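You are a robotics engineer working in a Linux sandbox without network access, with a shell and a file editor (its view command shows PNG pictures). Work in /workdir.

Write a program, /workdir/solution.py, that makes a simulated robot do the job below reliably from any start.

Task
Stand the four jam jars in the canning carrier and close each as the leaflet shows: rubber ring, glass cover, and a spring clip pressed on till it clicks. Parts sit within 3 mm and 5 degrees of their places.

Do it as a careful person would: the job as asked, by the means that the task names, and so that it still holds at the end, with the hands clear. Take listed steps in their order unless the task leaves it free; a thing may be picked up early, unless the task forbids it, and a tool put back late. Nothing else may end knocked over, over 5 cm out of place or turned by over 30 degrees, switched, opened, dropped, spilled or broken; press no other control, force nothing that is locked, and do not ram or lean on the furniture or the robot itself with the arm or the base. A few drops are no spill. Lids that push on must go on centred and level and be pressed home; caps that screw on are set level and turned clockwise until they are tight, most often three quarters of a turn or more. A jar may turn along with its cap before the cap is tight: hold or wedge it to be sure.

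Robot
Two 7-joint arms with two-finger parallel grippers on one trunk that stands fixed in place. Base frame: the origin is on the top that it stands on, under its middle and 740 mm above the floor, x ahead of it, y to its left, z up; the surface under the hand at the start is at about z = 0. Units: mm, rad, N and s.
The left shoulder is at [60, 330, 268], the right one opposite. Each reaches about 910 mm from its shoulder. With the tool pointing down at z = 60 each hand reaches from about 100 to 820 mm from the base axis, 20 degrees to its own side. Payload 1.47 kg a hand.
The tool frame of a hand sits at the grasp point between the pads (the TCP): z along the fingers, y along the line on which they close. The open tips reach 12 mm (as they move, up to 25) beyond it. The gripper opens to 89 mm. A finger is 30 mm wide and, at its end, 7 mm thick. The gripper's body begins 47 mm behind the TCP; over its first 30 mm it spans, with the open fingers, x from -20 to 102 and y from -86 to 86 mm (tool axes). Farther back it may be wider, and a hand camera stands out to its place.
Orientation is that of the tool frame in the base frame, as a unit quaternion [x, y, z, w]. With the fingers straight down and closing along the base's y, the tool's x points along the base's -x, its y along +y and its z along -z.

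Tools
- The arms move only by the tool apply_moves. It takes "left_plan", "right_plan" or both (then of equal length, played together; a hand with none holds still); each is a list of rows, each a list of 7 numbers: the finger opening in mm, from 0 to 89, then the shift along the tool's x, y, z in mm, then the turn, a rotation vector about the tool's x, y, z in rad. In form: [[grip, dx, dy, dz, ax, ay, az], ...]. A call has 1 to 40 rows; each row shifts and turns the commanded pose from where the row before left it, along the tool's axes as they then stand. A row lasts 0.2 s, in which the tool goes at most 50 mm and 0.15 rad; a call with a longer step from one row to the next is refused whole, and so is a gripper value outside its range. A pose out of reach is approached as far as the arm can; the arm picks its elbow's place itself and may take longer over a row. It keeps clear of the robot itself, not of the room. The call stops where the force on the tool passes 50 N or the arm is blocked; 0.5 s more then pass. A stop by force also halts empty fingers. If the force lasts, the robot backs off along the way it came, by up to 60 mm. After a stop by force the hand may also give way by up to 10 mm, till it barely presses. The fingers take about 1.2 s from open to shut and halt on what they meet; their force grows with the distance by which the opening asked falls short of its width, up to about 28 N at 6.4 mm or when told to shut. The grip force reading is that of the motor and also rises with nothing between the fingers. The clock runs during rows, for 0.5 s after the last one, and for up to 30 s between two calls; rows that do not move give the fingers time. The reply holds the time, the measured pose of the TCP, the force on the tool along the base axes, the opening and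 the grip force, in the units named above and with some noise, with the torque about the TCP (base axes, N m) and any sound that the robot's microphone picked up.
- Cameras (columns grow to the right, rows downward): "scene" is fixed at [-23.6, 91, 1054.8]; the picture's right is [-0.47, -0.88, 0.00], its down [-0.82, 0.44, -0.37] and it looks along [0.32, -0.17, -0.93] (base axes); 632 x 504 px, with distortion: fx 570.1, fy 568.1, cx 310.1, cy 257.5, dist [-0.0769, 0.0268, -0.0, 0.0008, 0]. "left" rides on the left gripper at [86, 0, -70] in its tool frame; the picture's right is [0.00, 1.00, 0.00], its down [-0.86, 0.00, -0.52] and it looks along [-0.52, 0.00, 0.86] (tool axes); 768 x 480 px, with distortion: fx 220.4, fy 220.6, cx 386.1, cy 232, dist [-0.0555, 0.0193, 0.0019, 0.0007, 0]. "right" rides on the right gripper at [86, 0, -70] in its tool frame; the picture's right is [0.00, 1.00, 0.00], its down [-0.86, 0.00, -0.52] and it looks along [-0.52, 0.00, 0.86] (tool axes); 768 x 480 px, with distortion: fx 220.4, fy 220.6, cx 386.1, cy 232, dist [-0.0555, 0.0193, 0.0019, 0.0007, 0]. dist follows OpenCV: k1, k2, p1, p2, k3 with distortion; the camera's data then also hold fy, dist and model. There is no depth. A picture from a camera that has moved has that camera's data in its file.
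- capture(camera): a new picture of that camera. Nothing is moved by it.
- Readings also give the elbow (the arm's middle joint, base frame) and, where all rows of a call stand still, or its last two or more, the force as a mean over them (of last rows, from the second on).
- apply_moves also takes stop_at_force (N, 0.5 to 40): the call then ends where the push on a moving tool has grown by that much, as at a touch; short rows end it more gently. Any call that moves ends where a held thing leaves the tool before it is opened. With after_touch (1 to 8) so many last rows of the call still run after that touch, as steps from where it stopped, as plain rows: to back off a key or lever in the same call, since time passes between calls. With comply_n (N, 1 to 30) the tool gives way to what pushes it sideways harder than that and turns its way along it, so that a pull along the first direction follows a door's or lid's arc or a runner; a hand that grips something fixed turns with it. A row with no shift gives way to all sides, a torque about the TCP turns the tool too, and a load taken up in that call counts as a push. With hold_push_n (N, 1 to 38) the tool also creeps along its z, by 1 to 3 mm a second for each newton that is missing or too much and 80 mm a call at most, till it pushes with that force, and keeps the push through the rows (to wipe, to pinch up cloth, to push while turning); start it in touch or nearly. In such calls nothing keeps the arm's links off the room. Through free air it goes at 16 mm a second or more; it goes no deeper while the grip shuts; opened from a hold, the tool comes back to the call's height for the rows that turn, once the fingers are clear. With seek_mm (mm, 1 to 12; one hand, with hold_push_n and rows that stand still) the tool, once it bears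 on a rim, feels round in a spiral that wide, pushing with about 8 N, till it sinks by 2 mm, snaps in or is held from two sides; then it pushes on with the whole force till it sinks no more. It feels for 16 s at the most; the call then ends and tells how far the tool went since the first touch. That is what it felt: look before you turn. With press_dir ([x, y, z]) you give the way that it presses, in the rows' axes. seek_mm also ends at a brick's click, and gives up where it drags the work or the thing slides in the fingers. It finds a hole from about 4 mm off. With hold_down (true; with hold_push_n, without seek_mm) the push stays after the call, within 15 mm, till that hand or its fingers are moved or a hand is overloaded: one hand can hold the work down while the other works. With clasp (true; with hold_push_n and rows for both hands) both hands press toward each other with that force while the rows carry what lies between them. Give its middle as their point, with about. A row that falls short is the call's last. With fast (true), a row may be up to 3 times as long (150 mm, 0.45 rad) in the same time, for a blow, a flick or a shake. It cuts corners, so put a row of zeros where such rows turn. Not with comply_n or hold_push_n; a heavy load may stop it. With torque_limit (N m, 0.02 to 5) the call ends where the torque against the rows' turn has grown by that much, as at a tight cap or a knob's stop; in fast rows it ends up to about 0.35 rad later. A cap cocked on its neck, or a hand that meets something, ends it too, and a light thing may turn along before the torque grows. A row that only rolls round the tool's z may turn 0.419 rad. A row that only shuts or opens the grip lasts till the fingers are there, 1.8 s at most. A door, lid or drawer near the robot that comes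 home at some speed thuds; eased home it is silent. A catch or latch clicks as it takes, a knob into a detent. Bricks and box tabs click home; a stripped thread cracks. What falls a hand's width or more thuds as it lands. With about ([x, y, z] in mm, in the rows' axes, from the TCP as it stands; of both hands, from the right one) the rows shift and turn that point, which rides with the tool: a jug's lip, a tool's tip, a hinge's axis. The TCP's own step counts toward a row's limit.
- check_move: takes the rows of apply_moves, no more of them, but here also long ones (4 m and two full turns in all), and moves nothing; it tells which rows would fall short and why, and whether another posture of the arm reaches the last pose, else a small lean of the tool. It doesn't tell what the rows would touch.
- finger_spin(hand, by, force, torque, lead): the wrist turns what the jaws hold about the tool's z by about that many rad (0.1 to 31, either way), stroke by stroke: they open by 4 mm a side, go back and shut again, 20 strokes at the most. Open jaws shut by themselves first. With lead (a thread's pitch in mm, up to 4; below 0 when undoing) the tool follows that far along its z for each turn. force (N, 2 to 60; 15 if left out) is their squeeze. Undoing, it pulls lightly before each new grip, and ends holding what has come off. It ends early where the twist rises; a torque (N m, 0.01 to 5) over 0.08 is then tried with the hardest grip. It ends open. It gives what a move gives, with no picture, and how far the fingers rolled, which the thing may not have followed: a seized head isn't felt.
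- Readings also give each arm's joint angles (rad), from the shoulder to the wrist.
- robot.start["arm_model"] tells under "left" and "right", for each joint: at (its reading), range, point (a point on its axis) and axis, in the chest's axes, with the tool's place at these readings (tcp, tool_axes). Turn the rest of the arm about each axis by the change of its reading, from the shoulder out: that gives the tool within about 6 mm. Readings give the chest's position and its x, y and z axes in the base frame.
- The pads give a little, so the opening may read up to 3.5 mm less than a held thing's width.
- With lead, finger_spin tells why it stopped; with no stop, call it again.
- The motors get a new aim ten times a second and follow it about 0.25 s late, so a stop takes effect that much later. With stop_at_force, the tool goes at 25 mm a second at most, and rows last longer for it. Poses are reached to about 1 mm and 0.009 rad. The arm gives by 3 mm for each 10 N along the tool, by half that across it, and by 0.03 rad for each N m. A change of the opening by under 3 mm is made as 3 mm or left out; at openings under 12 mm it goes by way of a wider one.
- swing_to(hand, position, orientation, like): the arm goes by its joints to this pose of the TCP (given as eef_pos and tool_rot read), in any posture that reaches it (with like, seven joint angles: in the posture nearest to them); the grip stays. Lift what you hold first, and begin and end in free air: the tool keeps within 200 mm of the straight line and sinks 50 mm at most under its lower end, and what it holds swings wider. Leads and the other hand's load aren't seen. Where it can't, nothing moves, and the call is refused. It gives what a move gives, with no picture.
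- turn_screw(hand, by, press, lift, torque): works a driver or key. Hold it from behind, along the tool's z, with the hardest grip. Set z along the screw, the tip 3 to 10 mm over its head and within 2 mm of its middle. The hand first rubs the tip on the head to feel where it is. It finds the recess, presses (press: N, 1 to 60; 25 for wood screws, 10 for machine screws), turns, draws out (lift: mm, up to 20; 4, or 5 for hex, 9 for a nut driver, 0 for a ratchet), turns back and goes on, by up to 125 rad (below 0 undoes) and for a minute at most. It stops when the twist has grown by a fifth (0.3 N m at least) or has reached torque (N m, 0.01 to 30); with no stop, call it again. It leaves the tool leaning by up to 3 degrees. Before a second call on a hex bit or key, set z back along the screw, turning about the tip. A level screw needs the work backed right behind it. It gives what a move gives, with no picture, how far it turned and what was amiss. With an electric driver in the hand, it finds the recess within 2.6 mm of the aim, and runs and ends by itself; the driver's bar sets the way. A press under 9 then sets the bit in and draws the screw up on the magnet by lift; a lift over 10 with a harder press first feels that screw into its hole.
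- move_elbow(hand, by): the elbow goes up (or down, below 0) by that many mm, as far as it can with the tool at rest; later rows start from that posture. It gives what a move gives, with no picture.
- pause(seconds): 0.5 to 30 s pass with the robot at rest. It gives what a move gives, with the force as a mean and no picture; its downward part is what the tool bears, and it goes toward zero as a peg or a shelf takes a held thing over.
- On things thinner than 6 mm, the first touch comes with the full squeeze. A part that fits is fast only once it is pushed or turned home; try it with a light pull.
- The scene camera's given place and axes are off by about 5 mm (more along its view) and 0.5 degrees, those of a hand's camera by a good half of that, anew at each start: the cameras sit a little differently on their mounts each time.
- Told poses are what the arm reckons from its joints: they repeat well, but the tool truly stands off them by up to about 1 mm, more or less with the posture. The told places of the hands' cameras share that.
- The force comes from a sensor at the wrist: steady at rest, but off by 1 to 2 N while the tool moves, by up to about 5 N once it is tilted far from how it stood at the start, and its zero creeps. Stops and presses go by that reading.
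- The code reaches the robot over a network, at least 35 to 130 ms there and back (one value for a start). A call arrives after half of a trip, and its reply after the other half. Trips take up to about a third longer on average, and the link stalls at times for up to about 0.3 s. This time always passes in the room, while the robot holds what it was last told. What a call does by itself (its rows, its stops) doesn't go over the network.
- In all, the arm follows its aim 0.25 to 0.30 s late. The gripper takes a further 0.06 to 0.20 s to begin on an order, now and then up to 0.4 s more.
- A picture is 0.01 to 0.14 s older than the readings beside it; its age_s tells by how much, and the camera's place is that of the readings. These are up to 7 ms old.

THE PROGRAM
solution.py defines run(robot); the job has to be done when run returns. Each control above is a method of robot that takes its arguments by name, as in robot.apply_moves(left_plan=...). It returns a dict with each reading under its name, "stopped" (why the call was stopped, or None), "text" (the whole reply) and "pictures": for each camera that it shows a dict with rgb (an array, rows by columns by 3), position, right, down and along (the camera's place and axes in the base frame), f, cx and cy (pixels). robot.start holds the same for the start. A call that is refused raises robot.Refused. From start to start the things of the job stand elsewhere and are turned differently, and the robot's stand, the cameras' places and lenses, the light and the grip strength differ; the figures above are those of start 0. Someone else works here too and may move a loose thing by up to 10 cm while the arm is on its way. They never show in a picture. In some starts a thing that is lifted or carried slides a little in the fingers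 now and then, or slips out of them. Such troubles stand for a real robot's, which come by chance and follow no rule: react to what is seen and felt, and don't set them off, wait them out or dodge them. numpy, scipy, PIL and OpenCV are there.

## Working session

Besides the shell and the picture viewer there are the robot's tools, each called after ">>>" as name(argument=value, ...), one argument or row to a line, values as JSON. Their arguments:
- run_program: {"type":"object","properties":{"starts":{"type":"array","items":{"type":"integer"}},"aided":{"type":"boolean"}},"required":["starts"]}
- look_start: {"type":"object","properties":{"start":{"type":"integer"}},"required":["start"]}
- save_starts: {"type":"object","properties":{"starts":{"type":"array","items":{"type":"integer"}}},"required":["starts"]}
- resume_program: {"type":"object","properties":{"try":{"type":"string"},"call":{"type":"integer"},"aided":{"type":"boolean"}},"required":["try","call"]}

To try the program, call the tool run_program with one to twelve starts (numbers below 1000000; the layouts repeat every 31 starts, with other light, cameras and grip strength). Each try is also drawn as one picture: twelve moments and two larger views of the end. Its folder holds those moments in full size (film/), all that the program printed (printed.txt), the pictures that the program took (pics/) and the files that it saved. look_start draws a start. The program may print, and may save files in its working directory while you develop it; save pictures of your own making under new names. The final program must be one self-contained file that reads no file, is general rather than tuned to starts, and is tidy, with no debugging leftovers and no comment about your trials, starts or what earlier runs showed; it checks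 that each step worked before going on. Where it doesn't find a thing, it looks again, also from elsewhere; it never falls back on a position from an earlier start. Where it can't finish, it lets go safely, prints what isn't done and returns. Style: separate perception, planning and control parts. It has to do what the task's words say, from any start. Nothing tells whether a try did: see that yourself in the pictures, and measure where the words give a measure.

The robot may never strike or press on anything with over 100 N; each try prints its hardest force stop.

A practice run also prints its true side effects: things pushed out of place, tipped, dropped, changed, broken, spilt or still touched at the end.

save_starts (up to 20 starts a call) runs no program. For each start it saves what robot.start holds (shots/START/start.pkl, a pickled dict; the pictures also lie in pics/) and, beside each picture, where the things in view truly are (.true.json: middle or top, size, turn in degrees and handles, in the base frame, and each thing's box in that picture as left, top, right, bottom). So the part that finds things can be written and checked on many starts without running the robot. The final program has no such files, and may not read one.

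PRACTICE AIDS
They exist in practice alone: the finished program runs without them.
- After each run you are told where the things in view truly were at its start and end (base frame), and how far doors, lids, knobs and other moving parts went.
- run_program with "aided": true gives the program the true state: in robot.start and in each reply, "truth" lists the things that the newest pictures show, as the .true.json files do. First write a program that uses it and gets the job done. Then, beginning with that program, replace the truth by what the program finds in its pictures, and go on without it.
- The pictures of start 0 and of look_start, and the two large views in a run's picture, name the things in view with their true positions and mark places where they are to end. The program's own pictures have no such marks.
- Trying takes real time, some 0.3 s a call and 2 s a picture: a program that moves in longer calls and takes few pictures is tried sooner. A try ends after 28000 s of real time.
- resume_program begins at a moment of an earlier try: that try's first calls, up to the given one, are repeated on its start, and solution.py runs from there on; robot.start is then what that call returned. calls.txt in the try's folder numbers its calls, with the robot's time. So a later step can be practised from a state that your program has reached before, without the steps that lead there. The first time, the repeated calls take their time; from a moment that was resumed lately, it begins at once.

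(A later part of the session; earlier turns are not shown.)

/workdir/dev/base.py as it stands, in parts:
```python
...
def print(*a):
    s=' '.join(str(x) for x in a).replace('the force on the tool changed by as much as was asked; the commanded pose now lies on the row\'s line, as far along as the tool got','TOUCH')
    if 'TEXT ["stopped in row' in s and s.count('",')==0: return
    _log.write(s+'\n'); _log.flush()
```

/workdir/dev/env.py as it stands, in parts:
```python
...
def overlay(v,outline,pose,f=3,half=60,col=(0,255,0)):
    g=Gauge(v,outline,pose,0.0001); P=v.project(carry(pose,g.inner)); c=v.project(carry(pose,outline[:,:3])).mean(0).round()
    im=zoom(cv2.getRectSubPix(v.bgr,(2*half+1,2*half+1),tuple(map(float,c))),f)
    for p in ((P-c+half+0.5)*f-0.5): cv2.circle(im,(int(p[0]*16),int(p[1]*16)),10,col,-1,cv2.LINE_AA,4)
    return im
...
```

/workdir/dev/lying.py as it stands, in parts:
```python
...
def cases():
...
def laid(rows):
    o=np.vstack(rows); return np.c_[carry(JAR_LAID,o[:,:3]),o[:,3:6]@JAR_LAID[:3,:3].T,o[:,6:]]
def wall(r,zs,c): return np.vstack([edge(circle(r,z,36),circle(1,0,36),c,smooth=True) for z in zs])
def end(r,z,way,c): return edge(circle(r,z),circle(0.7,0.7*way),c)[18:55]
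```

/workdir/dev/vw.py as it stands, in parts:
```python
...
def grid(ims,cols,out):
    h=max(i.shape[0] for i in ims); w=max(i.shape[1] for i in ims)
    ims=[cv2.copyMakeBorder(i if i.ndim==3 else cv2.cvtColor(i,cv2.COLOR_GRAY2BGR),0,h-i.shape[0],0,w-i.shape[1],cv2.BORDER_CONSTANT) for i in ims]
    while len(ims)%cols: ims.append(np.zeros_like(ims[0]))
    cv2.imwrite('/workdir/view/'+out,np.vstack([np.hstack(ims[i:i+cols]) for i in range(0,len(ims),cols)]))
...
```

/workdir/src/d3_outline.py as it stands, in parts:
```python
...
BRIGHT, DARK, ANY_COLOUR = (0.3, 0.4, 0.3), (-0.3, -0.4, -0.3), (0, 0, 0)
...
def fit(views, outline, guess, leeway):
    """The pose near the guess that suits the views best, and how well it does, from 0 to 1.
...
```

```bash
cd /workdir; cat src/c_parts.py src/d3_outline.py
```

```text
# ======================================================================================
# The parts: sizes, and the ways to hold them
# ======================================================================================

@dataclass(eq=False)
class Kind:
    name: str
    posts: list  # upright cylinders (x, y, radius, top) that fill the part
    turns: tuple  # spins that leave it looking the same
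    bulk: np.ndarray = None  # balls (x, y, z, radius) that wrap it while it is carried
    seat: float = 0  # height of its frame when it is in its place
    rim: float = 0  # how far over its place it would catch on what it goes into or on to
    home: float = 0  # how far over its place it may come to rest if it has not caught there
    hover: float = 0  # how far over it, or over its place, the hand stops to look

    @property
    def top(self):
        return max(post[3] for post in self.posts)


@dataclass(eq=False)
class Thing:
    kind: Kind
    pose: np.ndarray
    cost: float = 0.0  # for a place that a part may be put: the effort left from there
    stack: list = None  # for a part or a place in the carrier: the parts that sit well in that pocket
    examined: bool = False  # whether it has been looked at from several sides where it now is

    @property
    def middle(self):
        return carry(self.pose, [(-18 * (self.kind is LYING_CLIP), 0, 0)])[0, :2]


@dataclass(eq=False)
class Grip:
    hold: np.ndarray  # the tool in the part's frame
    width: float
    opening: float
    cost: float
    final: bool = True  # whether the part can be put in its place with it
    beyond: float = 4  # how far past its expected height the part may be lowered to find the bench
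    overlap: float = 1  # how far the balls of the hand may reach into those of other things
    let_go: np.ndarray = field(default_factory=shift)  # the held part as it is let go, in the frame that it then takes

    @property
    def corners(self):
        """The outer corners of the fingertips in the tool's frame."""
        return [(x, y, tip_reach(self.width)) for x in (-FINGER_HALF_WIDTH, FINGER_HALF_WIDTH)
                for y in (-self.opening / 2 - 5, self.opening / 2 + 5)]

    @property
    def floor(self):
        """The height of the fingers' lowest corner in the part's frame."""
        return carry(self.hold, self.corners)[:, 2].min()


POCKETS = [(x, y) for x in (42.7, -42.7) for y in (42.7, -42.7)]  # the carrier's handles lie on its x axis
POCKET_RADIUS, POCKET_RIM = 31, 25
RACK_TOP = 15
ANY_TURN = tuple(range(0, 360, 15))
CLIP_HALF = [(30.5, 0), (27.8, 3.5), (29.2, 6), (29.2, 26.3), (11, 26.3), (8.5, 35.5), (0, 36.5)]
CLIP_PROFILE = np.array([(0, y, z) for y, z in CLIP_HALF] + [(0, -y, z) for y, z in CLIP_HALF[-2::-1]])
JAR_LAID = shift(-37.5, 0, 27) @ pitch(90)  # the jar's frame in that of a lying jar, whose mouth points to +x
CLIP_LAID = shift(z=7) @ pitch(-90)  # the clip's frame in that of a lying clip, whose hump points to -x
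CLIP_UPTURNED = shift(z=37) @ pitch(180)  # and in that of a clip that rests on its hump

CARRIER = Kind("carrier", [(0, 0, 98, 5)] + [(x, y, POCKET_RADIUS + 1.5, POCKET_RIM) for x, y in POCKETS]
               + [(x, y, 7, 65) for x in (-99, 99) for y in range(-20, 21, 8)], (0, 180))
RACK = Kind("rack", [(x, y, 4, RACK_TOP) for x in (-11, 11) for y in range(-42, 43, 7)]
            + [(x, y, 16, 5) for x in (-30, 0, 30) for y in (-30, 0, 30)], (0,))  # as much as lies under one ring
JAR = Kind("jar", [(0, 0, 27, 68), (0, 0, 20.5, 75)], ANY_TURN, seat=5, rim=20, home=5, hover=105,
           bulk=np.vstack([balls_at(circle(18, 6, 8), 9), balls_at([(0, 0, 25), (0, 0, 42), (0, 0, 58)], 27)]))
LYING_JAR = Kind("jar", [(x, y, 15, 54) for x in (-24, 0, 24) for y in (-13, 13)], (0,), hover=90,
                 bulk=placed_balls(JAR_LAID, JAR.bulk))
RING = Kind("ring", [(0, 0, 27.3, 3), (-31, 0, 5, 3)], (0,), seat=73, rim=7, home=3, hover=55,
            bulk=balls_at(circle(24.3, 1.5, 30), 3.5))  # its tab points to -x
COVER = Kind("cover", [(0, 0, 27.5, 12)], ANY_TURN, seat=76, rim=4, home=1.5, hover=60,
             bulk=np.vstack([balls_at(circle(21, 6, 12), 8), [(0, 0, 10, 15)]]))
UPTURNED_COVER = replace(COVER, seat=0)
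CLIP = Kind("clip", [(0, y, 8, 37 if abs(y) < 10 else 28) for y in (-23, -14, -4, 4, 14, 23)], (0, 180),
            seat=63, rim=25, home=12, hover=75, bulk=balls_at(along(CLIP_PROFILE, 9)[0], 7))  # on its legs, at +y and -y
LYING_CLIP = Kind("clip", [(x, y, 5, 14) for x, y, _ in carry(CLIP_LAID, along(CLIP_PROFILE, 9)[0])], (0,),
                  hover=65, bulk=placed_balls(CLIP_LAID, CLIP.bulk))
UPTURNED_CLIP = Kind("clip", [(0, y, 8, 37 if abs(y) > 20 else 11) for y in (-24, -12, 0, 12, 24)], (0, 180),
                     hover=70, bulk=placed_balls(CLIP_UPTURNED, CLIP.bulk))
STEPS = (JAR, RING, COVER, CLIP)
AS_IT_STANDS = {LYING_CLIP: CLIP_LAID, UPTURNED_CLIP: CLIP_UPTURNED}
RIGHTED_FROM = {JAR: LYING_JAR, COVER: UPTURNED_COVER, CLIP: LYING_CLIP, LYING_CLIP: UPTURNED_CLIP}


def dipped(lead, height, dip=14):
    """A ring over its place, its far side so far ahead of that and so high, and its tab raised."""
    return shift(27.3 + lead, 0, height) @ pitch(dip) @ shift(-27.3)


def make_grip(point, tilt, width, opening, depth=None, floor=None, across=0.0, yaw=0.0, cost=0.0, **more):
    """Pads on both sides of a point, either a given depth past it or down to a given height.

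    With a tilt above zero the hand leans away from its camera.
    """
    if depth is None:
        angle = np.radians(tilt)
        depth = (point[2] - floor - FINGER_HALF_WIDTH * abs(np.sin(angle)) - across * np.sin(angle)) / np.cos(angle)
    hold = shift(*point) @ spin(yaw) @ DOWNWARD @ pitch(tilt) @ shift(-across, 0, depth - tip_reach(width))
    return Grip(hold, width, opening, cost, **more)


def low_grip(point, tilt, width, opening, floor, **more):
    """A grip on a flat part, which a leaning finger meets with its lower corner."""
    return make_grip(point, tilt, width, opening, floor=floor, across=np.clip(-tilt / 3, -9, 9), **more)


def flipping_grip():
    """Turned on to its edge and a little farther, and let go there, an upturned cover falls over the right way up."""
    tipped = pitch(110) @ shift(z=-6)
    rim = carry(tipped, circle(27.5, 12))
    foot = rim[rim[:, 2].argmin()]
    return low_grip((0, 0, 10), 65, 55, 72, 2.5, beyond=0, let_go=shift(-27.5, 0, 3) @ shift(*-foot) @ tipped)


def wall_grip(angle):
    """A leaning grip on the wall of a ring, to fetch one that lies too far out to be taken by its tab."""
    wall = carry(spin(angle), [(0, 24.3, 1.5)])[0]
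    return make_grip(wall, 30, 6, 22, floor=0, across=-12, yaw=angle, cost=8, final=False, beyond=2)


TILTS = (0, 15, -15, 30, -30, 45)
GRIPS = {
    JAR: [make_grip((0, 0, 66), tilt, 54, 78, depth=24, cost=abs(tilt) / 8 + 3 * (tilt < 0))
          for tilt in TILTS],
    RING: [make_grip((-29.2, 0, 3), tilt, 10, 20, floor=floor, across=FINGER_HALF_WIDTH, cost=cost, beyond=0)
           for tilt, floor, cost in ((0, -3, 0), (-8, -3.5, 0), (-18, -3.5, 3), (10, -7.5, 3), (-32, -3.5, 6),
                                     (0, 0, 7), (-8, 0, 7), (-20, 0, 9))]
    + [wall_grip(angle) for angle in range(135, 406, 45)],
    COVER: [low_grip((0, 0, 10), tilt, 55, 72, 2.5, cost=abs(tilt) / 6) for tilt in TILTS],
    CLIP: [make_grip((0, 0, 32), 0, 21.6, 32, floor=28.3, beyond=-1)],
    LYING_CLIP: sorted([low_grip((-15, 0, 10), tilt, 61, 76, 2, yaw=yaw, cost=abs(tilt) / 10)
                        for tilt in TILTS for yaw in (0, 180)]
                       + [low_grip((-31.7, 0, 10), tilt, 10.5, 26, 2, yaw=yaw, cost=2 + abs(tilt) / 10)
                          for tilt in TILTS for yaw in (90, 270)]
                       + [low_grip((-9, y, 10), tilt, 3, 22, 2, yaw=yaw, cost=8 + abs(tilt) / 10)
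                          for y in (-29.2, 29.2) for tilt in (0, 20) for yaw in (0, 180)], key=lambda grip: grip.cost),
}
GRIPS[LYING_JAR] = [make_grip((0, 0, 27), tilt, 54, 78, depth=12, yaw=yaw, cost=abs(tilt) / 8)
                    for tilt in TILTS for yaw in (0, 180)]
GRIPS[UPTURNED_COVER] = GRIPS[COVER]
GRIPS[UPTURNED_CLIP] = [low_grip((0, 0, 30), tilt, 61, 76, 18, cost=abs(tilt) / 10) for tilt in TILTS]
RIGHTING_GRIPS = {
    # Taken by its middle with the hand leaning over its mouth, a lying jar can be stood up.
    LYING_JAR: [make_grip((3, 0, 27), tilt, 54, 78, depth=12, yaw=180 * (tilt > 0), cost=cost, let_go=inv(JAR_LAID))
                for tilt, cost in ((55, 0), (-30, 0), (45, 1), (-20, 2))],
    # Taken by its legs with the hand leaning over its hump, a lying clip can be turned on to its feet.
    LYING_CLIP: [make_grip((-21, 0, 1.5), tilt, 61, 76, depth=0, across=-FINGER_HALF_WIDTH, cost=cost, let_go=inv(CLIP_LAID))
                 for tilt, cost in ((55, 0), (62, 1))],
    # Tipped well over and let go, an upturned clip falls on its side.
    UPTURNED_CLIP: [low_grip((0, 0, 30), tilt, 61, 76, 20, yaw=180, cost=abs(tilt) / 10, beyond=0,
                             let_go=shift(-36, 0, 1) @ pitch(50) @ shift(-7)) for tilt in (0, -15, -30, 15)],
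    UPTURNED_COVER: [flipping_grip()],
}

# Where a part that lies any way round can be pinched: the width there, and frames whose y is the line of closing.
ROUND_ABOUT = [spin(turn) for turn in range(0, 360, 20)]
PINCHES = {
    RING: {3: [turn @ shift(24.3, 0, 1.5) @ roll(90) for turn in ROUND_ABOUT],
           6: [turn @ shift(0, 24.3, 1.5) for turn in ROUND_ABOUT]},
    COVER: {12: [turn @ shift(25, 0, 6) @ roll(90) for turn in ROUND_ABOUT],
            55: [turn @ shift(z=6) for turn in ROUND_ABOUT[:9]]},
    CLIP: {3: [shift(0, y, z) for y in (-29.2, 29.2) for z in (8, 18)] + [shift(0, y, 26.3) @ roll(90) for y in (-20, 20)],
           14: [shift(*point) @ spin(90) for point in along(CLIP_PROFILE, 10)[0]],
           21.6: [shift(z=32)], 61: [shift(z=10), shift(z=20)]},
}


# ---- measuring a part from near by: its outline is moved until it lies on the picture's edges

ORANGE, LIGHT_ORANGE, GREEN, GREY = (1, -1, 0), (1.3, -0.9, 0), (-1, 1, 0), (-0.6, 0, 1)
BRIGHT, DARK, ANY_COLOUR = (0.3, 0.4, 0.3), (-0.3, -0.4, -0.3), (0, 0, 0)


def edge(points, normals, colour, drop=0.0, line=False, smooth=False):
    """Rows of an outline: point, outward normal, colour of the inside, drop, smoothness and inset.

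    Where a wall faces the camera, its edge is seen at its foot, which lies lower by drop.
    A line has the colour on itself instead of on one side. A smooth wall has an edge only where the view grazes it.
    """
    normals = np.broadcast_to(normals, np.shape(points))
    return np.c_[points, normals, np.tile([*colour, drop, smooth, not line], (len(points), 1))]


def round_edge(radius, z, colour, drop=0.0, sense=1):
    return edge(circle(radius, z), sense * circle(1, 0), colour, drop)


def straight_edges(corners, colour, spacing=1.5, up=(0, 0, 1), **more):
    """Edges along the corners, with the part on their left as seen from above."""
    points, directions = along(corners, spacing)
    return edge(points, np.cross(directions, up), colour, **more)


def ring_outline(inner_colour, inner_drop):
    outer = round_edge(27.3, 3, ORANGE, drop=3)
    tab = straight_edges([(-27.5, 4.75, 3), (-35.5, 4.75, 3), (-35.5, -4.75, 3), (-27.5, -4.75, 3)], ORANGE, drop=3)
    return np.vstack([outer[outer[:, 0] > -26.6], round_edge(21.2, 3, inner_colour, inner_drop, sense=-1), tab, tab])


def lying_jar_outline():
    wall = [edge(circle(27, z, 36), circle(1, 0, 36), ANY_COLOUR, smooth=True) for z in range(4, 68, 3)]
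    ends = [edge(circle(radius, z), circle(0.7, 0.7 * way), ANY_COLOUR)[18:55]
            for radius, z, way in ((27, 0, -1), (27, 68, 1), (20.5, 75, 1))]
    outline = np.vstack(wall + ends)
    return np.c_[carry(JAR_LAID, outline[:, :3]), outline[:, 3:6] @ JAR_LAID[:3, :3].T, outline[:, 6:]]


def lying_clip_outline():
    corners = carry(CLIP_LAID @ shift(7), CLIP_PROFILE)
    return np.vstack([straight_edges(way, GREY, line=True) for way in (corners, corners[::-1])])


def clip_outline(pose):
    shoulder = [(7, 13, 27.3), (7, 29.5, 27.3), (-7, 29.5, 27.3), (-7, 13, 27.3)]
    foot = [(7, 30.5, 0), (-7, 30.5, 0)]
    leg, _ = along([(7, 29.2, 6), (7, 29.2, 26)])
    half = np.vstack([straight_edges(shoulder, ANY_COLOUR), straight_edges(foot, ANY_COLOUR),
                      straight_edges([(7, -8, 36.6), (7, 8, 36.6)], ANY_COLOUR),
                      edge(leg, (0, 1, 0), ANY_COLOUR), edge(leg * [-1, 1, 1], (0, 1, 0), ANY_COLOUR)])
    return np.vstack([edge(carry(side, half[:, :3]), half[:, 3:6] @ side[:3, :3].T, ANY_COLOUR)
                      for side in (pose, pose @ spin(180))])


def carrier_outline():
    holes = [edge(hole + circle(2.2, 0, 4), circle(1, 0, 4), DARK) for hole in HOLES]
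    rims = [edge(circle(POCKET_RADIUS, POCKET_RIM) + (x, y, 0), sense * circle(1, 0), BRIGHT, line=True)
            for x, y in POCKETS for sense in (1, -1)]
    return np.vstack(holes + rims + [round_edge(97.5, 5.8, GREY, drop=5.8)])


JAR_TOP = np.vstack([round_edge(18, 74.7, ANY_COLOUR, drop=4.7, sense=-1), round_edge(20.6, 74.3, ANY_COLOUR, drop=5.5),
                     round_edge(27, 68.2, ANY_COLOUR, drop=2)])
OUTLINES = {
    CARRIER: carrier_outline(),
    JAR: np.vstack([JAR_TOP, round_edge(27, 68.2, ANY_COLOUR, drop=65.5)]),
    LYING_JAR: lying_jar_outline(),
    RING: ring_outline(ORANGE, 3),
    COVER: np.vstack([round_edge(27.5, 11.1, GREEN), round_edge(27.5, 11.1, GREEN, drop=11)]),
    LYING_CLIP: lying_clip_outline(),
    CLIP: clip_outline(np.eye(4)),
    UPTURNED_CLIP: clip_outline(shift(z=0.6) @ CLIP_UPTURNED),
}
OUTLINES[UPTURNED_COVER] = OUTLINES[COVER]
# In the carrier, a pocket hides the foot of a jar, the jar's dark neck stands in the ring, and the ring shows through the cover.
SEATED_OUTLINES = {**OUTLINES, JAR: JAR_TOP, RING: ring_outline(LIGHT_ORANGE, -2.5),
                   COVER: round_edge(26.5, 12.8, (-0.6, 1.2, -0.3))}


def nudges(steps):
    """Small poses from rows of three shifts and three turns."""
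    poses = np.tile(np.eye(4), (len(steps), 1, 1))
    poses[:, :3, :3] = Rotation.from_rotvec(steps[:, 3:], degrees=True).as_matrix()
    poses[:, :3, 3] = steps[:, :3]
    return poses


def lattice(counts):
    return np.stack(np.meshgrid(*(np.arange(-count, count + 1) for count in counts)), -1).reshape(-1, len(counts))


class Gauge:
    """Tells how well an outline near a pose lies on the edges of a view, seen at a given width."""

    def __init__(self, view, outline, pose, width):
        eye = carry(inv(pose), view.pose[None, :3, 3])[0]
        rays = eye - outline[:, :3]
        facing = (rays * outline[:, 3:6]).sum(1) / np.linalg.norm(rays, axis=1)
        outline = np.c_[outline[:, :2], outline[:, 2] - outline[:, 9] * (facing > 0), outline[:, 3:]]
        outline = outline[outline[:, 10] * np.abs(facing) < 0.09]
        points, normals, inset = outline[:, :3], outline[:, 3:6], outline[:, 11:]
        inner, outer = points - width * inset * normals, points + width * (2 - inset) * normals
        seen = view.sees(carry(pose, inner)) & view.sees(carry(pose, outer))
        self.view, self.share_seen, self.is_line = view, seen.mean(), inset[seen, 0] == 0
        self.inner, self.outer, self.colours = inner[seen], outer[seen], outline[seen, 6:9].astype(np.float32)
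        self.image = blur(view.log, max(0.6, 0.5 * width * view.camera.focus[0] / np.linalg.norm(eye)))

    def contrasts(self, poses, colour_blind=False):
        inner, outer = (lookup(self.image, self.view.project(carry(poses, spots))) for spots in (self.inner, self.outer))
        step = inner - outer
        coloured = self.colours.any(1) & (self.is_line | (not colour_blind))
        contrast = np.where(coloured, (step * self.colours).sum(-1), 0.6 * np.linalg.norm(step, axis=-1))
        return contrast / (np.abs(contrast) + 0.3)


def fit(views, outline, guess, leeway):
    """The pose near the guess that suits the views best, and how well it does, from 0 to 1.

    The leeway is given for the three shifts and the three turns, in the axes of the guess.
    """
    leeway = np.array(leeway, float)
    scale = np.repeat([1, np.degrees(1 / np.hypot(*outline[:, :2].T).mean())], 3)

    def judge_near(step, width, colour_blind=False):
        gauges = [Gauge(view, outline, guess @ nudges(step[None])[0], width) for view in views]
        gauges = [gauge for gauge in gauges if gauge.share_seen > 0.15]

        def judge(steps):
            contrasts = [gauge.contrasts(guess @ nudges(steps), colour_blind) for gauge in gauges]
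            strain = ((steps / np.maximum(leeway, 1e-6)) ** 2).sum(1)
            return (np.hstack(contrasts).mean(1) if gauges else 0) - 0.02 * strain
        return judge

    def climb(step, judge, strides):
        for stride in strides:
            for _ in range(8):
                steps = np.clip(step + lattice((leeway > 0).astype(int)) * stride * scale, -leeway, leeway)
                scores = judge(steps)
                if scores.max() <= scores[len(steps) // 2]:
                    break
                step = steps[scores.argmax()]
        return step, scores.max()

    def summit(step):
        step, _ = climb(step, judge_near(step, 1.6), [0.8])
        return climb(step, judge_near(step, 0.9), [0.5, 0.25])

    starts = [np.zeros(6)]
    if leeway[:3].max() > 3:
        steps = np.clip(lattice(np.ceil(leeway / scale / 2.5).astype(int)) * 2.5 * scale, -leeway, leeway)
        scores = judge_near(starts[0], 2.5)(steps)
        for _ in range(2):
            starts.append(steps[scores.argmax()])
            scores[np.abs((steps - starts[-1]) / scale).max(1) < 3] = -1
    step, score = max(map(summit, starts), key=lambda found: found[1])
    # Colours tell which edge is meant; where exactly it lies is told better by its whole contrast.
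    step, _ = climb(step, judge_near(step, 0.6, colour_blind=True), [0.1])
    return guess @ nudges(step[None])[0], float(score)
```

```bash
cd /workdir; cat src/d5_things.py src/d2_detect.py
```

```text
# ---- putting the two together: things, found and measured

BENCH = (-110, -920), (920, 920)  # the corners of what the arms can reach
LEAST_FIT = {CARRIER: 0.08, JAR: 0.27, LYING_JAR: 0.2, RING: 0.3, COVER: 0.16, UPTURNED_COVER: 0.16,
             CLIP: 0.25, LYING_CLIP: 0.11, UPTURNED_CLIP: 0.25}
CLEAR_FIT = {JAR: 0.3, LYING_JAR: 0.22, RING: 0.35, COVER: 0.18, UPTURNED_COVER: 0.18,
             CLIP: 0.31, LYING_CLIP: 0.14, UPTURNED_CLIP: 0.31}  # when seen from several sides
# What tells a part in its place from what lies under it: spots on it, a colour, a percentile and its least value.
SIGNS = {
    JAR: (np.vstack([circle(6, 70, 8), circle(13, 70, 16)]), (1, -2, 1), 75, 0.33),
    RING: (circle(24.3, 2, 24), ORANGE, 50, 0.3),
    COVER: (np.vstack([circle(6, 12, 8), circle(13, 12, 16)]), GREEN, 75, 0.18),
    CLIP: (np.array([(x, y, 27.3 if abs(y) > 9 else 37) for x in (-3, 0, 3) for y in (-18, -15, -3, 0, 3, 15, 18)]),
           (1, -2, 1), 25, 0.03),
}


def outline_at(kind, pose):
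    return (SEATED_OUTLINES if pose[2, 3] > kind.seat - 1 > 0 else OUTLINES)[kind]


def measure(views, kind, guess, reach=12, turn=20):
    """The pose of a part that stands near the guess, or None."""
    pose, score = fit(views, outline_at(kind, guess), guess, (reach, reach, 0, 0, 0, turn * (kind.turns != ANY_TURN)))
    return pose if score > LEAST_FIT[kind] else None


def refine(views, kind, pose, **leeway):
    """The pose of a part as measured anew; the old one if the views show too little."""
    measured = measure(views, kind, pose, **leeway)
    return pose if measured is None else measured


def fit_astray(views, kind, guess):
    """The pose and fit of a part that may also lie on something or lean; only a clearly better fit is a sign of that."""
    outline, turn = outline_at(kind, guess), 20 * (kind.turns != ANY_TURN)
    best, best_score = fit(views, outline, guess, (15, 15, 0, 0, 0, turn))
    raised, _ = fit(views, outline, shift(z=3) @ best, (10, 10, 14, 0, 0, turn / 2))
    for tip in (0, 18):
        pose, score = fit(views, outline, raised, (3, 3, 3, tip, tip, turn / 4))
        if score > 1.15 * best_score and pose[2, 3] > -1.5:
            best, best_score = pose, score
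    return best, best_score


def identify(views, part):
    """The kind and the pose of what lies about where a part was seen, whichever way up it is; or None."""
    guesses = [(part.kind, part.pose)]
    if part.stack is None:
        chart = Chart(views, part.middle - 70, part.middle + 70)
        guesses += [(kind, turn_to_tab(views, pose) if kind is RING else pose) for kind, base, mark in MARKS
                    if kind.name == part.kind.name for pose, _ in chart.find(mark, 1, base)]
    guesses += [(kind, pose @ spin(180)) for kind, pose in guesses if kind is LYING_JAR]
    fits = sorted(((kind, *fit_astray(views, kind, guess)) for kind, guess in guesses), key=lambda found: -found[2])
    return next(((kind, pose) for kind, pose, score in fits if score > CLEAR_FIT[kind]), None)


def nearest_views(views, pose, count=3):
    seeing = [view for view in views if view.sees(pose[None, :3, 3] + (0, 0, 10))[0]]
    return sorted(seeing, key=lambda view: np.linalg.norm(view.pose[:3, 3] - pose[:3, 3]))[:count]


def turn_to_tab(views, pose):
    """The pose of a ring, spun so that its tab points to -x."""
    turns = np.arange(0, 360, 3)
    tab = np.array([(x, y, 2) for x in (-30, -32, -34) for y in (-3, 0, 3)], float)
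    spots = carry(np.array([pose @ spin(turn) for turn in turns]), tab)
    redness = sum((lookup(view.log, view.project(spots)) @ np.float32(RING_MARK.colour)).mean(1) for view in views)
    return pose @ spin(turns[np.argmax(redness)])


def measure_perched(views, ring):
    """The pose of a ring that has been measured as lying level on its jar, but may lean with one side on the neck."""
    outline = SEATED_OUTLINES[RING]
    guess, _ = max((fit(views, outline, ring @ spin(side) @ dipped(0, 0, 11) @ spin(-side), (5, 5, 0, 0, 0, 0))
                    for side in range(0, 360, 60)), key=lambda found: found[1])
    leaning, _ = fit(views, outline, turn_to_tab(views, guess), (3, 3, 3, 8, 8, 8))
    return leaning if leaning[2, 2] < np.cos(np.radians(8)) else ring


def measure_tab(views, ring):
    """The pose of a ring under its cover, where little but its tab is left to go by."""
    return fit(views, SEATED_OUTLINES[RING], ring, (2, 2, 0, 0, 0, 12))[0]


def find_parts(chart, name, is_plausible, remoteness):
    """Yields what looks like loose parts of one name, the likeliest first, and whether each is beyond doubt."""
    found = [(contrast / mark.least, Thing(kind, pose), mark) for kind, base, mark in MARKS if kind.name == name
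             for pose, contrast in chart.find(mark, 20, base)]
    doubtful = []
    for contrast, part, mark in sorted(found, key=lambda item: -item[0]):
        views = nearest_views(chart.views, part.pose)
        if views and is_plausible(part):
            guess = turn_to_tab(views, part.pose) if part.kind is RING else part.pose
            turn = 20 * (part.kind.turns != ANY_TURN)
            part.pose, score = fit(views, OUTLINES[part.kind], guess, (12, 12, 0, 0, 0, turn))
            if score > mark.sure:
                yield part, True
            else:
                doubtful.append((contrast * min(1.5, score / LEAST_FIT[part.kind]) / (400 + remoteness(part)), part))
    yield from ((part, False) for _, part in sorted(doubtful, key=lambda item: -item[0]) if is_plausible(part))


def find_in_place(views, place):
    """The pose of a part that is at a place in the carrier or near it, or None."""
    guess = turn_to_tab(views, place.pose) if place.kind is RING else place.pose
    pose = measure(views, place.kind, guess)
    if pose is None:
        return None
    spots, colour, percentile, least = SIGNS[place.kind]
    spots = carry(pose, spots)
    colours = [lookup(view.log, view.project(spots))[view.sees(spots)] - view.camera.bench_colour for view in views]
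    return pose if np.percentile(np.vstack(colours + [np.zeros(3)]) @ colour, percentile) > least else None


def is_upturned(view, cover):
    """Whether a cover on the bench shows its recess, whose far wall looks browner than its rim and its floor."""
    x, y, _ = carry(inv(cover), view.pose[None, :3, 3])[0]
    facing = cover @ spin(np.degrees(np.arctan2(y, x)))

    def blueness(radius, z):
        return lookup(view.log, view.project(carry(facing, circle(radius, z)[28:45]))) @ np.float32([-1, 0, 1])

    wall = np.min([blueness(21.3, z) for z in (9, 10, 11)], 0)
    return np.median(np.minimum(blueness(22.5, 12), blueness(12, 8)) - wall) > 0.055


def spot_carrier(views):
    """Where the carrier roughly stands, or None."""
    found = Chart(views, *BENCH).find(CARRIER_MARK, 1)
    return found[0][0] if found else None


def locate_carrier(views, guess):
    """The pose of the carrier within a finger's width of the guess, however it is turned, or None."""
    options = [fit(views, OUTLINES[CARRIER], holes @ spin(turn), (2, 2, 0, 0, 0, 2))
               for holes in (search_carrier(view, guess, 22, range(-30, 30)) for view in views) for turn in (0, 60, -60)]
    pose, score = max(options, key=lambda option: option[1], default=(None, 0))
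    return pose if score > LEAST_FIT[CARRIER] else None


def measure_in_hand(view, kind, guess):
    """The pose of a held part, or None. Only a clearly better fit is taken as a sign that it slid or tipped."""
    closing = np.abs(view.tool[:3, 1] @ guess[:3, :3]) > 0.7
    best, best_score = fit([view], OUTLINES[kind], guess, (2, 2, 2, 0, 0, 0))
    for slide, tip in ((10, 0), (7, 15)):
        pose, score = fit([view], OUTLINES[kind], guess, np.r_[np.where(closing, 2, slide), tip * closing])
        if score > 1.2 * best_score:
            best, best_score = pose, score
    return best if best_score > LEAST_FIT[kind] else None


# ---- finding things: many views are laid over each other on a plane at the thing's height

@dataclass
class Mark:
    """How a kind of thing stands out: its colour at spots on it exceeds that at spots around it."""
    height: float
    colour: tuple  # weights of red, green and blue
    sides: list  # for each side of the thing, the spots on it and those around it
    turns: tuple
    least: float
    sure: float = np.inf  # how well the thing's outline must fit from afar to leave no doubt


def round_mark(height, colour, on, around, least, sure=np.inf):
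    def quarter(radii, number):
        return np.vstack([circle(radius, 0, 48)[12 * number:12 * number + 12, :2] for radius in radii])
    return Mark(height, colour, [(quarter(on, side), quarter(around, side)) for side in range(4)], (0,), least, sure)


def lying_jar_mark():
    on = np.array([(x, y) for x in range(-28, 29, 4) for y in (-12, 0, 12)], float)
    beside_it, past_it = along([(-28, 40), (28, 40)])[0], along([(52, -15), (52, 15)])[0]
    sides = [(on, way * around) for around in (beside_it, past_it) for way in (1, -1)]
    return Mark(30, (-0.3, -0.4, -0.3), sides, tuple(range(0, 180, 10)), 0.15)


def lying_clip_mark():
    sides = []
    for corners in ([(-3, 29), (-26, 29)], [(-26, 29), (-26, 11), (-35, 8), (-36, 0)]):
        points, directions = along(corners)
        aside = 11 * directions[:, ::-1] * [1, -1]
        sides += [(points * [1, side], np.vstack([points - aside, points + aside]) * [1, side]) for side in (1, -1)]
    return Mark(7, (-1, 0, 0.3), sides, tuple(range(0, 360, 10)), 0.05, 0.07)


def standing_clip_mark(height):
    sides = []
    for low, high in ((-27, -14), (14, 27)):
        points, _ = along([(0, low), (0, high)])
        sides.append((np.vstack([points + (x, 0) for x in (-3, 0, 3)]), np.vstack([points + (x, 0) for x in (-17, 17)])))
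    return Mark(height, (-1, 0, 1), sides, tuple(range(0, 180, 10)), 0.15)


# Kind, the height at which it stands, and its mark.
CARRIER_MARK = round_mark(5, (-1, 0, 1), (70, 80, 90), (108, 115), 0.15)
RING_MARK = round_mark(2, (1, -1, 0), (23, 25), (12, 36), 0.15, 0.16)
MARKS = [
    (JAR, 0, round_mark(70, (0.15, -1, 0.7), (5, 10, 14), (30, 35), 0.15, 0.2)),
    (LYING_JAR, 0, lying_jar_mark()),
    (RING, RACK_TOP, RING_MARK),
    (RING, 0, RING_MARK),
    (COVER, 0, round_mark(9, (-1, 1, 0), (12, 18, 22), (33, 37), 0.13, 0.12)),
    (LYING_CLIP, 0, lying_clip_mark()),
    (CLIP, 0, standing_clip_mark(28)),
    (UPTURNED_CLIP, 0, standing_clip_mark(10)),
]


class Chart:
    """A grid over a part of the bench."""
    STEP = 2.5

    def __init__(self, views, low, high):
        self.views, self.low = views, np.array(low, float)
        self.grid = np.stack(np.meshgrid(*(np.arange(a, b, self.STEP) for a, b in zip(low, high)), indexing="ij"), -1)

    def layer(self, height):
        """The colours on a plane, as they differ from the bench's; nearer views count for more."""
        points = np.dstack([self.grid, np.full(self.grid.shape[:2], height)]).astype(np.float32)
        total, weights = np.zeros(points.shape, np.float32), np.zeros(points.shape[:2], np.float32)
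        for view in self.views:
            seen = view.sees(points)
            weight = (400 / np.linalg.norm(points[seen] - view.pose[:3, 3], axis=1)) ** 4
            total[seen] += weight[:, None] * (lookup(view.log, view.project(points[seen])) - view.camera.bench_colour)
            weights[seen] += weight
        nearest_seen = ndimage.distance_transform_edt(weights == 0, return_distances=False, return_indices=True)
        return (total / np.maximum(weights, 1e-9)[..., None])[tuple(nearest_seen)]

    def kernel(self, on, around, turn):
        half = int(np.linalg.norm(around, axis=1).max() / self.STEP) + 2
        kernel = np.zeros((2 * half + 1, 2 * half + 1), np.float32)
        for spots, sign in ((on, 1), (around, -1)):
            cells = np.round(spots @ spin(turn)[:2, :2].T / self.STEP).astype(int) + half
            np.add.at(kernel, tuple(cells.T), sign / len(spots))
        return kernel

    def find(self, mark, count, base=0):
        """The poses at which all sides of the mark stand out best, each with its contrast."""
        image = blur(self.layer(base + mark.height) @ np.float32(mark.colour), 0.6)
        scores = np.array([np.min([cv2.filter2D(image, -1, self.kernel(on, around, turn)) for on, around in mark.sides], 0)
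                           for turn in mark.turns])
        best, found = np.pad(scores.max(0)[12:-12, 12:-12], 12), []
        while len(found) < count and best.max() > mark.least:
            cell = np.unravel_index(best.argmax(), best.shape)
            found.append((shift(*self.grid[cell], base) @ spin(mark.turns[scores[(slice(None), *cell)].argmax()]), best[cell]))
            best[np.linalg.norm(self.grid - self.grid[cell], axis=2) < 45] = 0
        return found


def learn_bench_colour(views):
    """Notes the colour that the bench has in each camera that took the views."""
    points = np.array([(x, y, 0) for x in range(150, 500, 10) for y in range(-350, 351, 10)], float)
    for camera in {view.camera for view in views}:
        camera.bench_colour = np.median(np.vstack([lookup(view.log, view.project(points[view.sees(points)]))
                                                   for view in views if view.camera is camera]), 0)
```

```bash
cd /workdir; cat src/g_job.py
```

```text
# ======================================================================================
# The job
# ======================================================================================

# Where the left hand goes to look over the bench (x, y, z, turn); the right hand mirrors it.
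OVERVIEW = [(380, 90, 330, 175), (380, 290, 330, -150), (380, 290, 330, -90),
            (340, 300, 330, -35), (410, 190, 330, 15), (360, 60, 330, 30)]
CLOSER_LOOKS = [(220, 120, 220, -20), (330, 30, 220, -60), (520, 60, 220, 140), (600, 200, 220, -170),
                (520, 330, 220, -120), (430, 560, 220, -100), (260, 620, 220, -50), (260, 620, 220, 20)]
MOST_MOVES, MOST_TROUBLES, MOST_LOOKS, MOST_RESCUES = 40, 10, 5, 4  # for each kind of part
FARTHEST_FALL = 200
# How far a part may seem to sit from its place, in mm and degrees. A cover that is felt to be home is centred by the
# jar's neck, more exactly than glass can be measured.
GOOD_FIT, FAIR_FIT, COVER_FIT = (2.2, 3.5), (3.0, 5.0), (4.0, 5.0)


class Job:
    def __init__(self, robot):
        self.world = World()
        self.planner = Planner(robot.start, self.world)
        self.arms = {hand: Arm(robot, hand, self.planner) for hand in HANDS}
        self.misses = []  # spots at which a part was looked for in vain
        self.corrections = 0

    def arm(self, hand):
        """Gets the other arm out of the way, so that this one can work."""
        if self.planner.working != hand:
            self.park(other(hand))
            self.planner.working = hand
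        return self.arms[hand]

    def park(self, hand):
        arm = self.arms[hand]
        try:
            arm.travel(*self.planner.parking[hand])
        except Trouble:
            arm.rise(80)
            arm.travel(*self.planner.parking[hand])
        self.planner.rest(hand, arm.posture)

    def hands_in_turn(self):
        return sorted(HANDS, key=lambda hand: hand != self.planner.working)

    # ---- getting to know the bench

    def survey(self, stations):
        views = []
        for hand in self.hands_in_turn():
            arm, side = self.arm(hand), 1 if hand == "left" else -1
            arm.fingers(88)
            for x, y, z, turn in stations:
                poses = [shift(x + more, side * y, z) @ spin(side * turn) @ DOWNWARD for more in (0, 50, -50)]
                views.append(arm.look_from(np.array(poses)))
        return [view.past(self.world.load()) for view in views if view]

    def calibrate_cameras(self, carrier):
        """Calibrates both cameras on the carrier, which stands near the given pose; tells whether that worked."""
        self.world.carrier = Thing(CARRIER, carrier)
        for hand in self.hands_in_turn():
            for height, turns in ((160, (100, 0, -100)), (130, (-50, 50, 150))):
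                pose = calibrate(self.arm(hand).look_around(carrier[:2, 3], height, turns), carrier)
                if pose is not None:
                    carrier = self.world.carrier.pose = pose
                    break
            else:
                return False
        return True

    def get_bearings(self):
        for stations in (OVERVIEW, OVERVIEW + CLOSER_LOOKS, OVERVIEW):
            views = self.survey(stations)
            learn_bench_colour(views)
            self.world.room = find_backdrop(views) or self.world.room
            carrier = spot_carrier(views)
            if carrier is not None and self.calibrate_cameras(carrier):
                self.world.room = find_backdrop(views) or self.world.room
                if not self.find_loose_parts(views):
                    self.find_loose_parts(views + self.survey(CLOSER_LOOKS))
                return
        raise Trouble("the carrier was not found")

    def take_stock(self, views):
        """Finds all loose parts anew; a missing one is looked for in the carrier, then from nearer by and farther off."""
        for _ in range(MOST_RESCUES):
            if self.find_loose_parts(views, FARTHEST_FALL):
                return
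            kind = self.world.step()
            fallen = self.world.unseen(kind) and self.find_fallen(kind)
            if not (fallen and self.rescue(fallen)):
                break
            views = self.survey(OVERVIEW)
        self.find_loose_parts(views + self.survey(CLOSER_LOOKS))

    def is_new(self, part):
        """Whether a part that seems to be there has not been gone for in vain before; a single miss may be chance."""
        return sum(np.linalg.norm(part.middle - spot) < 20 for spot in self.misses) < 2

    def find_loose_parts(self, views, farthest=np.inf):
        """Looks for parts up to a distance from where things have been seen; tells whether all are accounted for."""
        world, chart = self.world, Chart(views, *BENCH)
        world.loose = [part for part in world.loose if part.stack is not None]
        for kind in STEPS:
            world.on_bench += [thing.middle for thing in world.things()]
            if world.unseen(kind):
                self.gather(chart, kind, farthest)
            if kind is RING and not world.rack:
                world.rack = [Thing(RACK, part.pose @ shift(z=-RACK_TOP)) for part in world.loose
                              if part.kind is RING and part.pose[2, 3] > RACK_TOP / 2]
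        world.on_bench += [thing.middle for thing in world.things()]
        return not any(map(world.unseen, STEPS))

    def gather(self, chart, kind, farthest):
        """Notes the loose parts of one kind; where the chart leaves a doubt, a hand goes and looks."""
        world, looked_at = self.world, []

        def is_plausible(part):
            taken = looked_at + [known.middle for known in world.loose if known.kind.name == kind.name]
            return (self.is_new(part) and self.planner.is_free(part) and world.remoteness(part.middle) < farthest
                    and all(np.linalg.norm(part.middle - spot) > 40 for spot in taken))

        for part, sure in find_parts(chart, kind.name, is_plausible, lambda part: world.remoteness(part.middle)):
            spot = part.middle
            if sure or (self.examine(self.arm(self.planner.hand_for(spot)), part) and is_plausible(part)):
                world.loose.append(part)
            else:
                looked_at.append(spot)
            if not world.unseen(kind) or len(looked_at) == MOST_LOOKS:
                return

    def examine(self, arm, part, views=()):
        """Looks at a part from several sides, and notes how it lies; tells whether it is there at all."""
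        views = [*views, *arm.look_around(part.middle, part.pose[2, 3] + part.kind.top + 120, (70, 0, -70))]
        found = identify(views, part) if views else None
        if found:
            (part.kind, part.pose), part.examined = found, True
        else:
            self.misses += [part.middle] * (2 if views else 1)
        return bool(found)

    # ---- taking a part

    def sight(self, arm, part, expected, again=False):
        """Measures a part that the hand is going for; one that lies otherwise than expected calls for a new plan."""
        view = arm.look()
        pose = (refine if again else measure)([view], part.kind, expected)
        if pose is None or (apart(pose, expected) > 4.5 and not part.examined):
            arm.rise(np.clip(140 - arm.aim[2, 3], 0, 80))
            if not part.examined and self.examine(arm, part, [view]):
                raise Replan(f"a {part.kind.name} is not quite where it was seen")
            self.misses += [part.middle] * part.examined
            raise Trouble(f"a {part.kind.name} is not where it was seen")
        if part.kind is COVER and is_upturned(view, pose):
            part.kind, part.pose = UPTURNED_COVER, pose
            raise Replan("a cover lies upside down")
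        return pose

    def pick(self, arm, visit, grip):
        part, pose = visit.target, visit.pose
        arm.fingers(grip.opening)
        arm.travel(visit.hover, visit.posture)
        if part.stack is None:  # a part in the carrier has just been measured from several sides
            pose = self.sight(arm, part, pose)
            arm.descend(shift(z=part.kind.top - grip.floor + 6) @ pose @ grip.hold)
            pose = self.sight(arm, part, pose, again=True)
        over_ring = 2 * (part.kind is COVER and part.stack is not None)
        arm.descend(shift(z=over_ring) @ pose @ grip.hold)
        view = arm.look()
        part.pose = refine([view], part.kind, pose, reach=2, turn=3)
        # The pads centre the part and square it up between them; along them it stays where it is.
        x, _, z, _ = (inv(view.tool) @ part.pose @ grip.hold)[:, 3]
        if not arm.grasp(part.kind, grip, grip.hold @ shift(-x, 0, -z)):
            self.misses.append(part.middle)
            raise Trouble(f"the fingers missed a {part.kind.name}")
        self.world.loose.remove(part)
        arm.rise(part.kind.hover)
        self.check_hold(arm)

    def check_hold(self, arm):
        """Notes how the part sits in the hand, and gives the view past it."""
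        view = arm.look()
        pose = measure_in_hand(view, arm.kind, view.tool @ inv(arm.hold))
        if pose is not None:
            arm.hold = inv(pose) @ view.tool
        return view.past(placed_balls(view.tool @ inv(arm.hold), arm.kind.bulk))

    # ---- putting it down

    def sight_seat(self, views, place):
        """Measures the carrier and what the part is to go on, and gives the part's place as seen from here."""
        past_load = [view.past(self.world.load()) for view in views]
        for thing, seeing in zip([self.world.carrier, *place.stack[-1:]], (past_load, views)):
            pose = measure(seeing, thing.kind, thing.pose, 5, 3)
            if pose is None:
                if thing in place.stack:
                    place.stack.pop()
                raise Trouble(f"the {thing.kind.name} is not where it was seen")
            thing.pose = pose
        return self.world.seat(place.stack, place.kind).pose

    def put_in_place(self, arm, visit, grip):
        place, kind, views = visit.target, arm.kind, []
        turn = inv(place.pose) @ visit.pose
        for height in (kind.rim + 13, kind.rim + 8):
            views.append(self.check_hold(arm))
            seat = self.sight_seat(views, place)
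            arm.descend(shift(z=height) @ seat @ turn @ arm.hold)
        if not arm.feel_home(seat @ turn @ arm.hold):
            raise Trouble(f"a {kind.name} did not go home in its place")
        arm.release(grip.opening, kind.hover)
        if kind is CLIP:
            place.stack.append(Thing(kind, seat, stack=place.stack))
        else:
            self.inspect(arm, replace(place, pose=seat))

    def inspect(self, arm, place):
        """Measures a part that has been let go in its place; one that sits badly is noted as still loose."""
        kind, views = place.kind, [arm.look()]
        limits = COVER_FIT if kind is COVER else GOOD_FIT if self.corrections < 4 else FAIR_FIT
        for turns in ((), (70, -70)):
            views += arm.look_around(place.middle, 190, turns)
            pose = measure(views, kind, place.pose, reach=8, turn=15)
            if pose is not None and np.less(misfit(pose, place.pose), limits).all():
                place.stack.append(Thing(kind, pose, stack=place.stack))
                return
        if pose is None:
            raise Trouble(f"a {kind.name} is not in its place")
        self.note_misplaced(place, pose, views)
        self.corrections += 1

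    def note_misplaced(self, place, pose, views):
        self.world.loose.append(replace(place, pose=measure_perched(views, pose) if place.kind is RING else pose))

    def put_on_bench(self, arm, visit, grip):
        kind = visit.target.kind
        self.check_hold(arm)
        goal = visit.pose @ grip.let_go @ arm.hold
        arm.descend(shift(z=7) @ goal)
        arm.set_down(goal, grip.beyond)
        arm.release(grip.opening, kind.hover)
        self.world.loose.append(replace(visit.target, pose=refine([arm.look()], kind, visit.pose), cost=0))

    # ---- getting out of trouble

    def free_hand(self, move):
        """Gets the working hand clear; tells whether it held a part and could put that down on the bench."""
        arm = self.arms[self.planner.working]
        if arm.kind:
            try:
                visit = self.planner.way_back(move)
                arm.rise(np.clip(max(move.pick.hover[2, 3], move.place.hover[2, 3]) - arm.aim[2, 3], 0, arm.kind.hover))
                arm.travel(visit.hover, visit.posture)
                self.put_on_bench(arm, visit, replace(move.grip, let_go=np.eye(4)))
                return True
            except Trouble:
                arm.put_down_here()
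        arm.release(max(arm.opening, move.grip.opening), np.clip(150 - arm.aim[2, 3], 0, 110))
        return False

    def check_carrier(self, arm, overview):
        """Measures the carrier anew, also if it has been moved."""
        for guess in (self.world.carrier.pose, spot_carrier(overview)):
            if guess is not None:
                guess = shift(*guess[:3, 3]) @ spin(heading(self.world.carrier.pose))
                views = arm.look_around(guess[:2, 3], 190, (70, -70))
                pose = locate_carrier([view.past(self.world.load()) for view in views], guess)
                if pose is not None:
                    self.world.move_carrier(pose)
                    return

    def search_places(self, arm, kind):
        """Looks whether a part has got to one of the open places; it is then taken up again and put there properly."""
        self.world.loose = [part for part in self.world.loose if part.stack is None]
        for place in self.world.open_places(kind):
            views = arm.look_around(place.middle, 190, (-70, 0, 70))
            pose = find_in_place(views, place)
            if pose is not None and self.is_new(place):
                self.note_misplaced(place, pose, views)

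    def find_fallen(self, kind):
        """A part of this kind that has fallen into the carrier or against it, or None."""
        carrier = self.world.carrier
        arm = self.arm(self.planner.hand_for(carrier.middle))
        views = [view.past(self.world.load()) for side in range(0, 360, 90) if kind in WIRES
                 for view in arm.look_around((carrier.pose @ spin(side) @ shift(55))[:2, 3], 175, (70, -70))]
        return find_stray(views, kind, self.world) if views else None

    def rescue(self, part):
        """Tries to get a part that no usual grip can take out on to the open bench; tells whether there was a way to try."""
        kind, pose, move = part.kind, part.pose, self.planner.rescue(part)
        if move is None:
            return False
        arm, grip, opening = self.arm(move.hand), move.grip, move.grip.opening
        with contextlib.suppress(Trouble):
            arm.fingers(opening)
            arm.travel(move.pick.hover, move.pick.posture)
            for tool in (move.pick.hover @ shift(z=-35), pose @ grip.hold @ shift(z=-35), pose @ grip.hold):
                arm.descend(tool)
            if arm.grasp(kind, grip, grip.hold) and not arm.glide(move.pick.hover, 5, touch=10):
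                arm.travel(move.place.hover, move.place.posture)
                arm.put_down_here()
                opening = max(opening, 50)
        self.planner.shun(move.hand, move.pick.hover)
        arm.release(opening, 0)
        arm.glide(arm.aim @ shift(z=-35))
        arm.rise(max(0, 150 - arm.aim[2, 3]))
        return True

    def dislodge(self, kind):
        """Rescues the parts for which there is no move; one that is out of reach altogether may be no part at all."""
        for part in [part for part in self.world.loose if part.kind.name == kind.name]:
            self.world.loose.remove(part)
            if not (kind in PINCHES and self.rescue(Thing(kind, part.pose @ AS_IT_STANDS.get(part.kind, np.eye(4))))):
                self.misses += [part.middle] * 2

    def recover(self, move):
        """Looks at everything anew; at the carrier too if the hand had got as far as that."""
        at_carrier = apart(self.arms[self.planner.working].pose, self.world.carrier.pose) < 150
        put_back = self.free_hand(move)
        views = self.survey(OVERVIEW)
        if at_carrier:
            kind = self.world.step()
            self.check_carrier(self.arm(move.hand), views)
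            if not put_back or kind.name != move.pick.target.kind.name:
                self.search_places(self.arm(move.hand), kind)
        self.take_stock(views)

    # ---- the steps

    def next_move(self, kind):
        move = None if any(self.world.stacks) else self.planner.early_move()
        for attempt in range(4):
            if attempt > 1:
                self.dislodge(kind)
            if attempt:
                self.planner.shunned.clear()
                self.take_stock(self.survey(OVERVIEW))
            move = move or self.planner.next_move(*self.world.work_for(kind))
            if move:
                return move
        raise Trouble(f"no {kind.name} was found that can be brought to its place")

    def carry_out(self, move):
        arm = self.arm(move.hand)
        if not self.planner.can_carry(move):
            raise Replan("there is no free way for the part")
        self.pick(arm, move.pick, move.grip)
        arm.travel(move.place.hover, move.place.posture)
        put = self.put_on_bench if move.place.target.stack is None else self.put_in_place
        put(arm, move.place, move.grip)
        self.planner.shunned.clear()

    def fill(self, kind):
        """Puts a part of this kind in each of the four places; an earlier part that has come off is put back first."""
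        troubles, self.misses = 0, []
        for _ in range(MOST_MOVES):
            move = self.next_move(self.world.step())
            try:
                self.carry_out(move)
            except Replan:
                self.free_hand(move)
            except Trouble:
                troubles += 1
                self.recover(move)
                if troubles == MOST_TROUBLES:
                    raise
            if not self.world.missing(kind):
                return
        raise Trouble(f"the {kind.name}s took too many moves")

    def true_up(self):
        """Pressing on the clips may have jolted a ring round; its jar is then turned half of that back, by its clip."""
        world = self.world
        views = self.arm(self.planner.working).look_around(world.carrier.middle, 175, (100, 30, -30, -100))
        for stack in world.stacks:
            _, ring, _, clip = stack
            place = world.seat(stack, RING).pose
            askew = wrap(heading(measure_tab(views, ring.pose)) - heading(place))
            move = abs(askew) > FAIR_FIT[1] - 2 and cheapest(self.planner.moves([clip], [clip]))
            if move:
                arm = self.arm(move.hand)
                arm.fingers(move.grip.opening)
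                arm.travel(move.pick.hover, move.pick.posture)
                arm.descend(shift(z=0.5) @ move.pick.pose @ move.grip.hold)
                arm.fingers(move.grip.width - 5)
                arm.glide(arm.aim @ spin(np.clip(askew / 2, -3.5, 3.5)))
                arm.release(move.grip.opening, CLIP.hover)

    def work(self):
        self.get_bearings()
        for kind in STEPS:
            if kind is RING:
                self.planner.choose_tab_turn()
            self.fill(kind)
        self.true_up()

    def withdraw(self):
        try:
            self.park(self.planner.working)
        except Trouble:
            self.arms[self.planner.working].rise(60)


def run(robot):
    job = Job(robot)
    try:
        job.work()
    except Trouble as trouble:
        missing = ", ".join(f"{job.world.missing(kind)} of the {kind.name}s" for kind in STEPS if job.world.missing(kind))
        print(f"Not done, because {trouble}. Not in place: {missing or 'nothing'}.")
    job.withdraw()
```

```bash
cd /workdir; cat > /tmp/t5.py <<'EOF'
exec(open('/workdir/dev/lying.py').read())
import pickle
C=cases(); ims=[]
for name,V,p,g in C[:20]:
    if name in ('171:127','171:165','173:91') or len(ims)<2:
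        q,s=fit(V,laid([wall(24,range(6,64,3),DARK),end(24,5,-1,DARK),end(24,64,1,DARK),end(18,70,1,DARK)]),p,(8,8,0,0,0,25))
        for v in V[:3]:
            ims.append(overlay(v,laid([end(1,37,1,DARK)]),q,f=3,half=70))
        print(name)
grid(ims[:12],3,'a.png')
EOF
python3 /tmp/t5.py
```

```text
170:92
171:127
171:165
173:91
```

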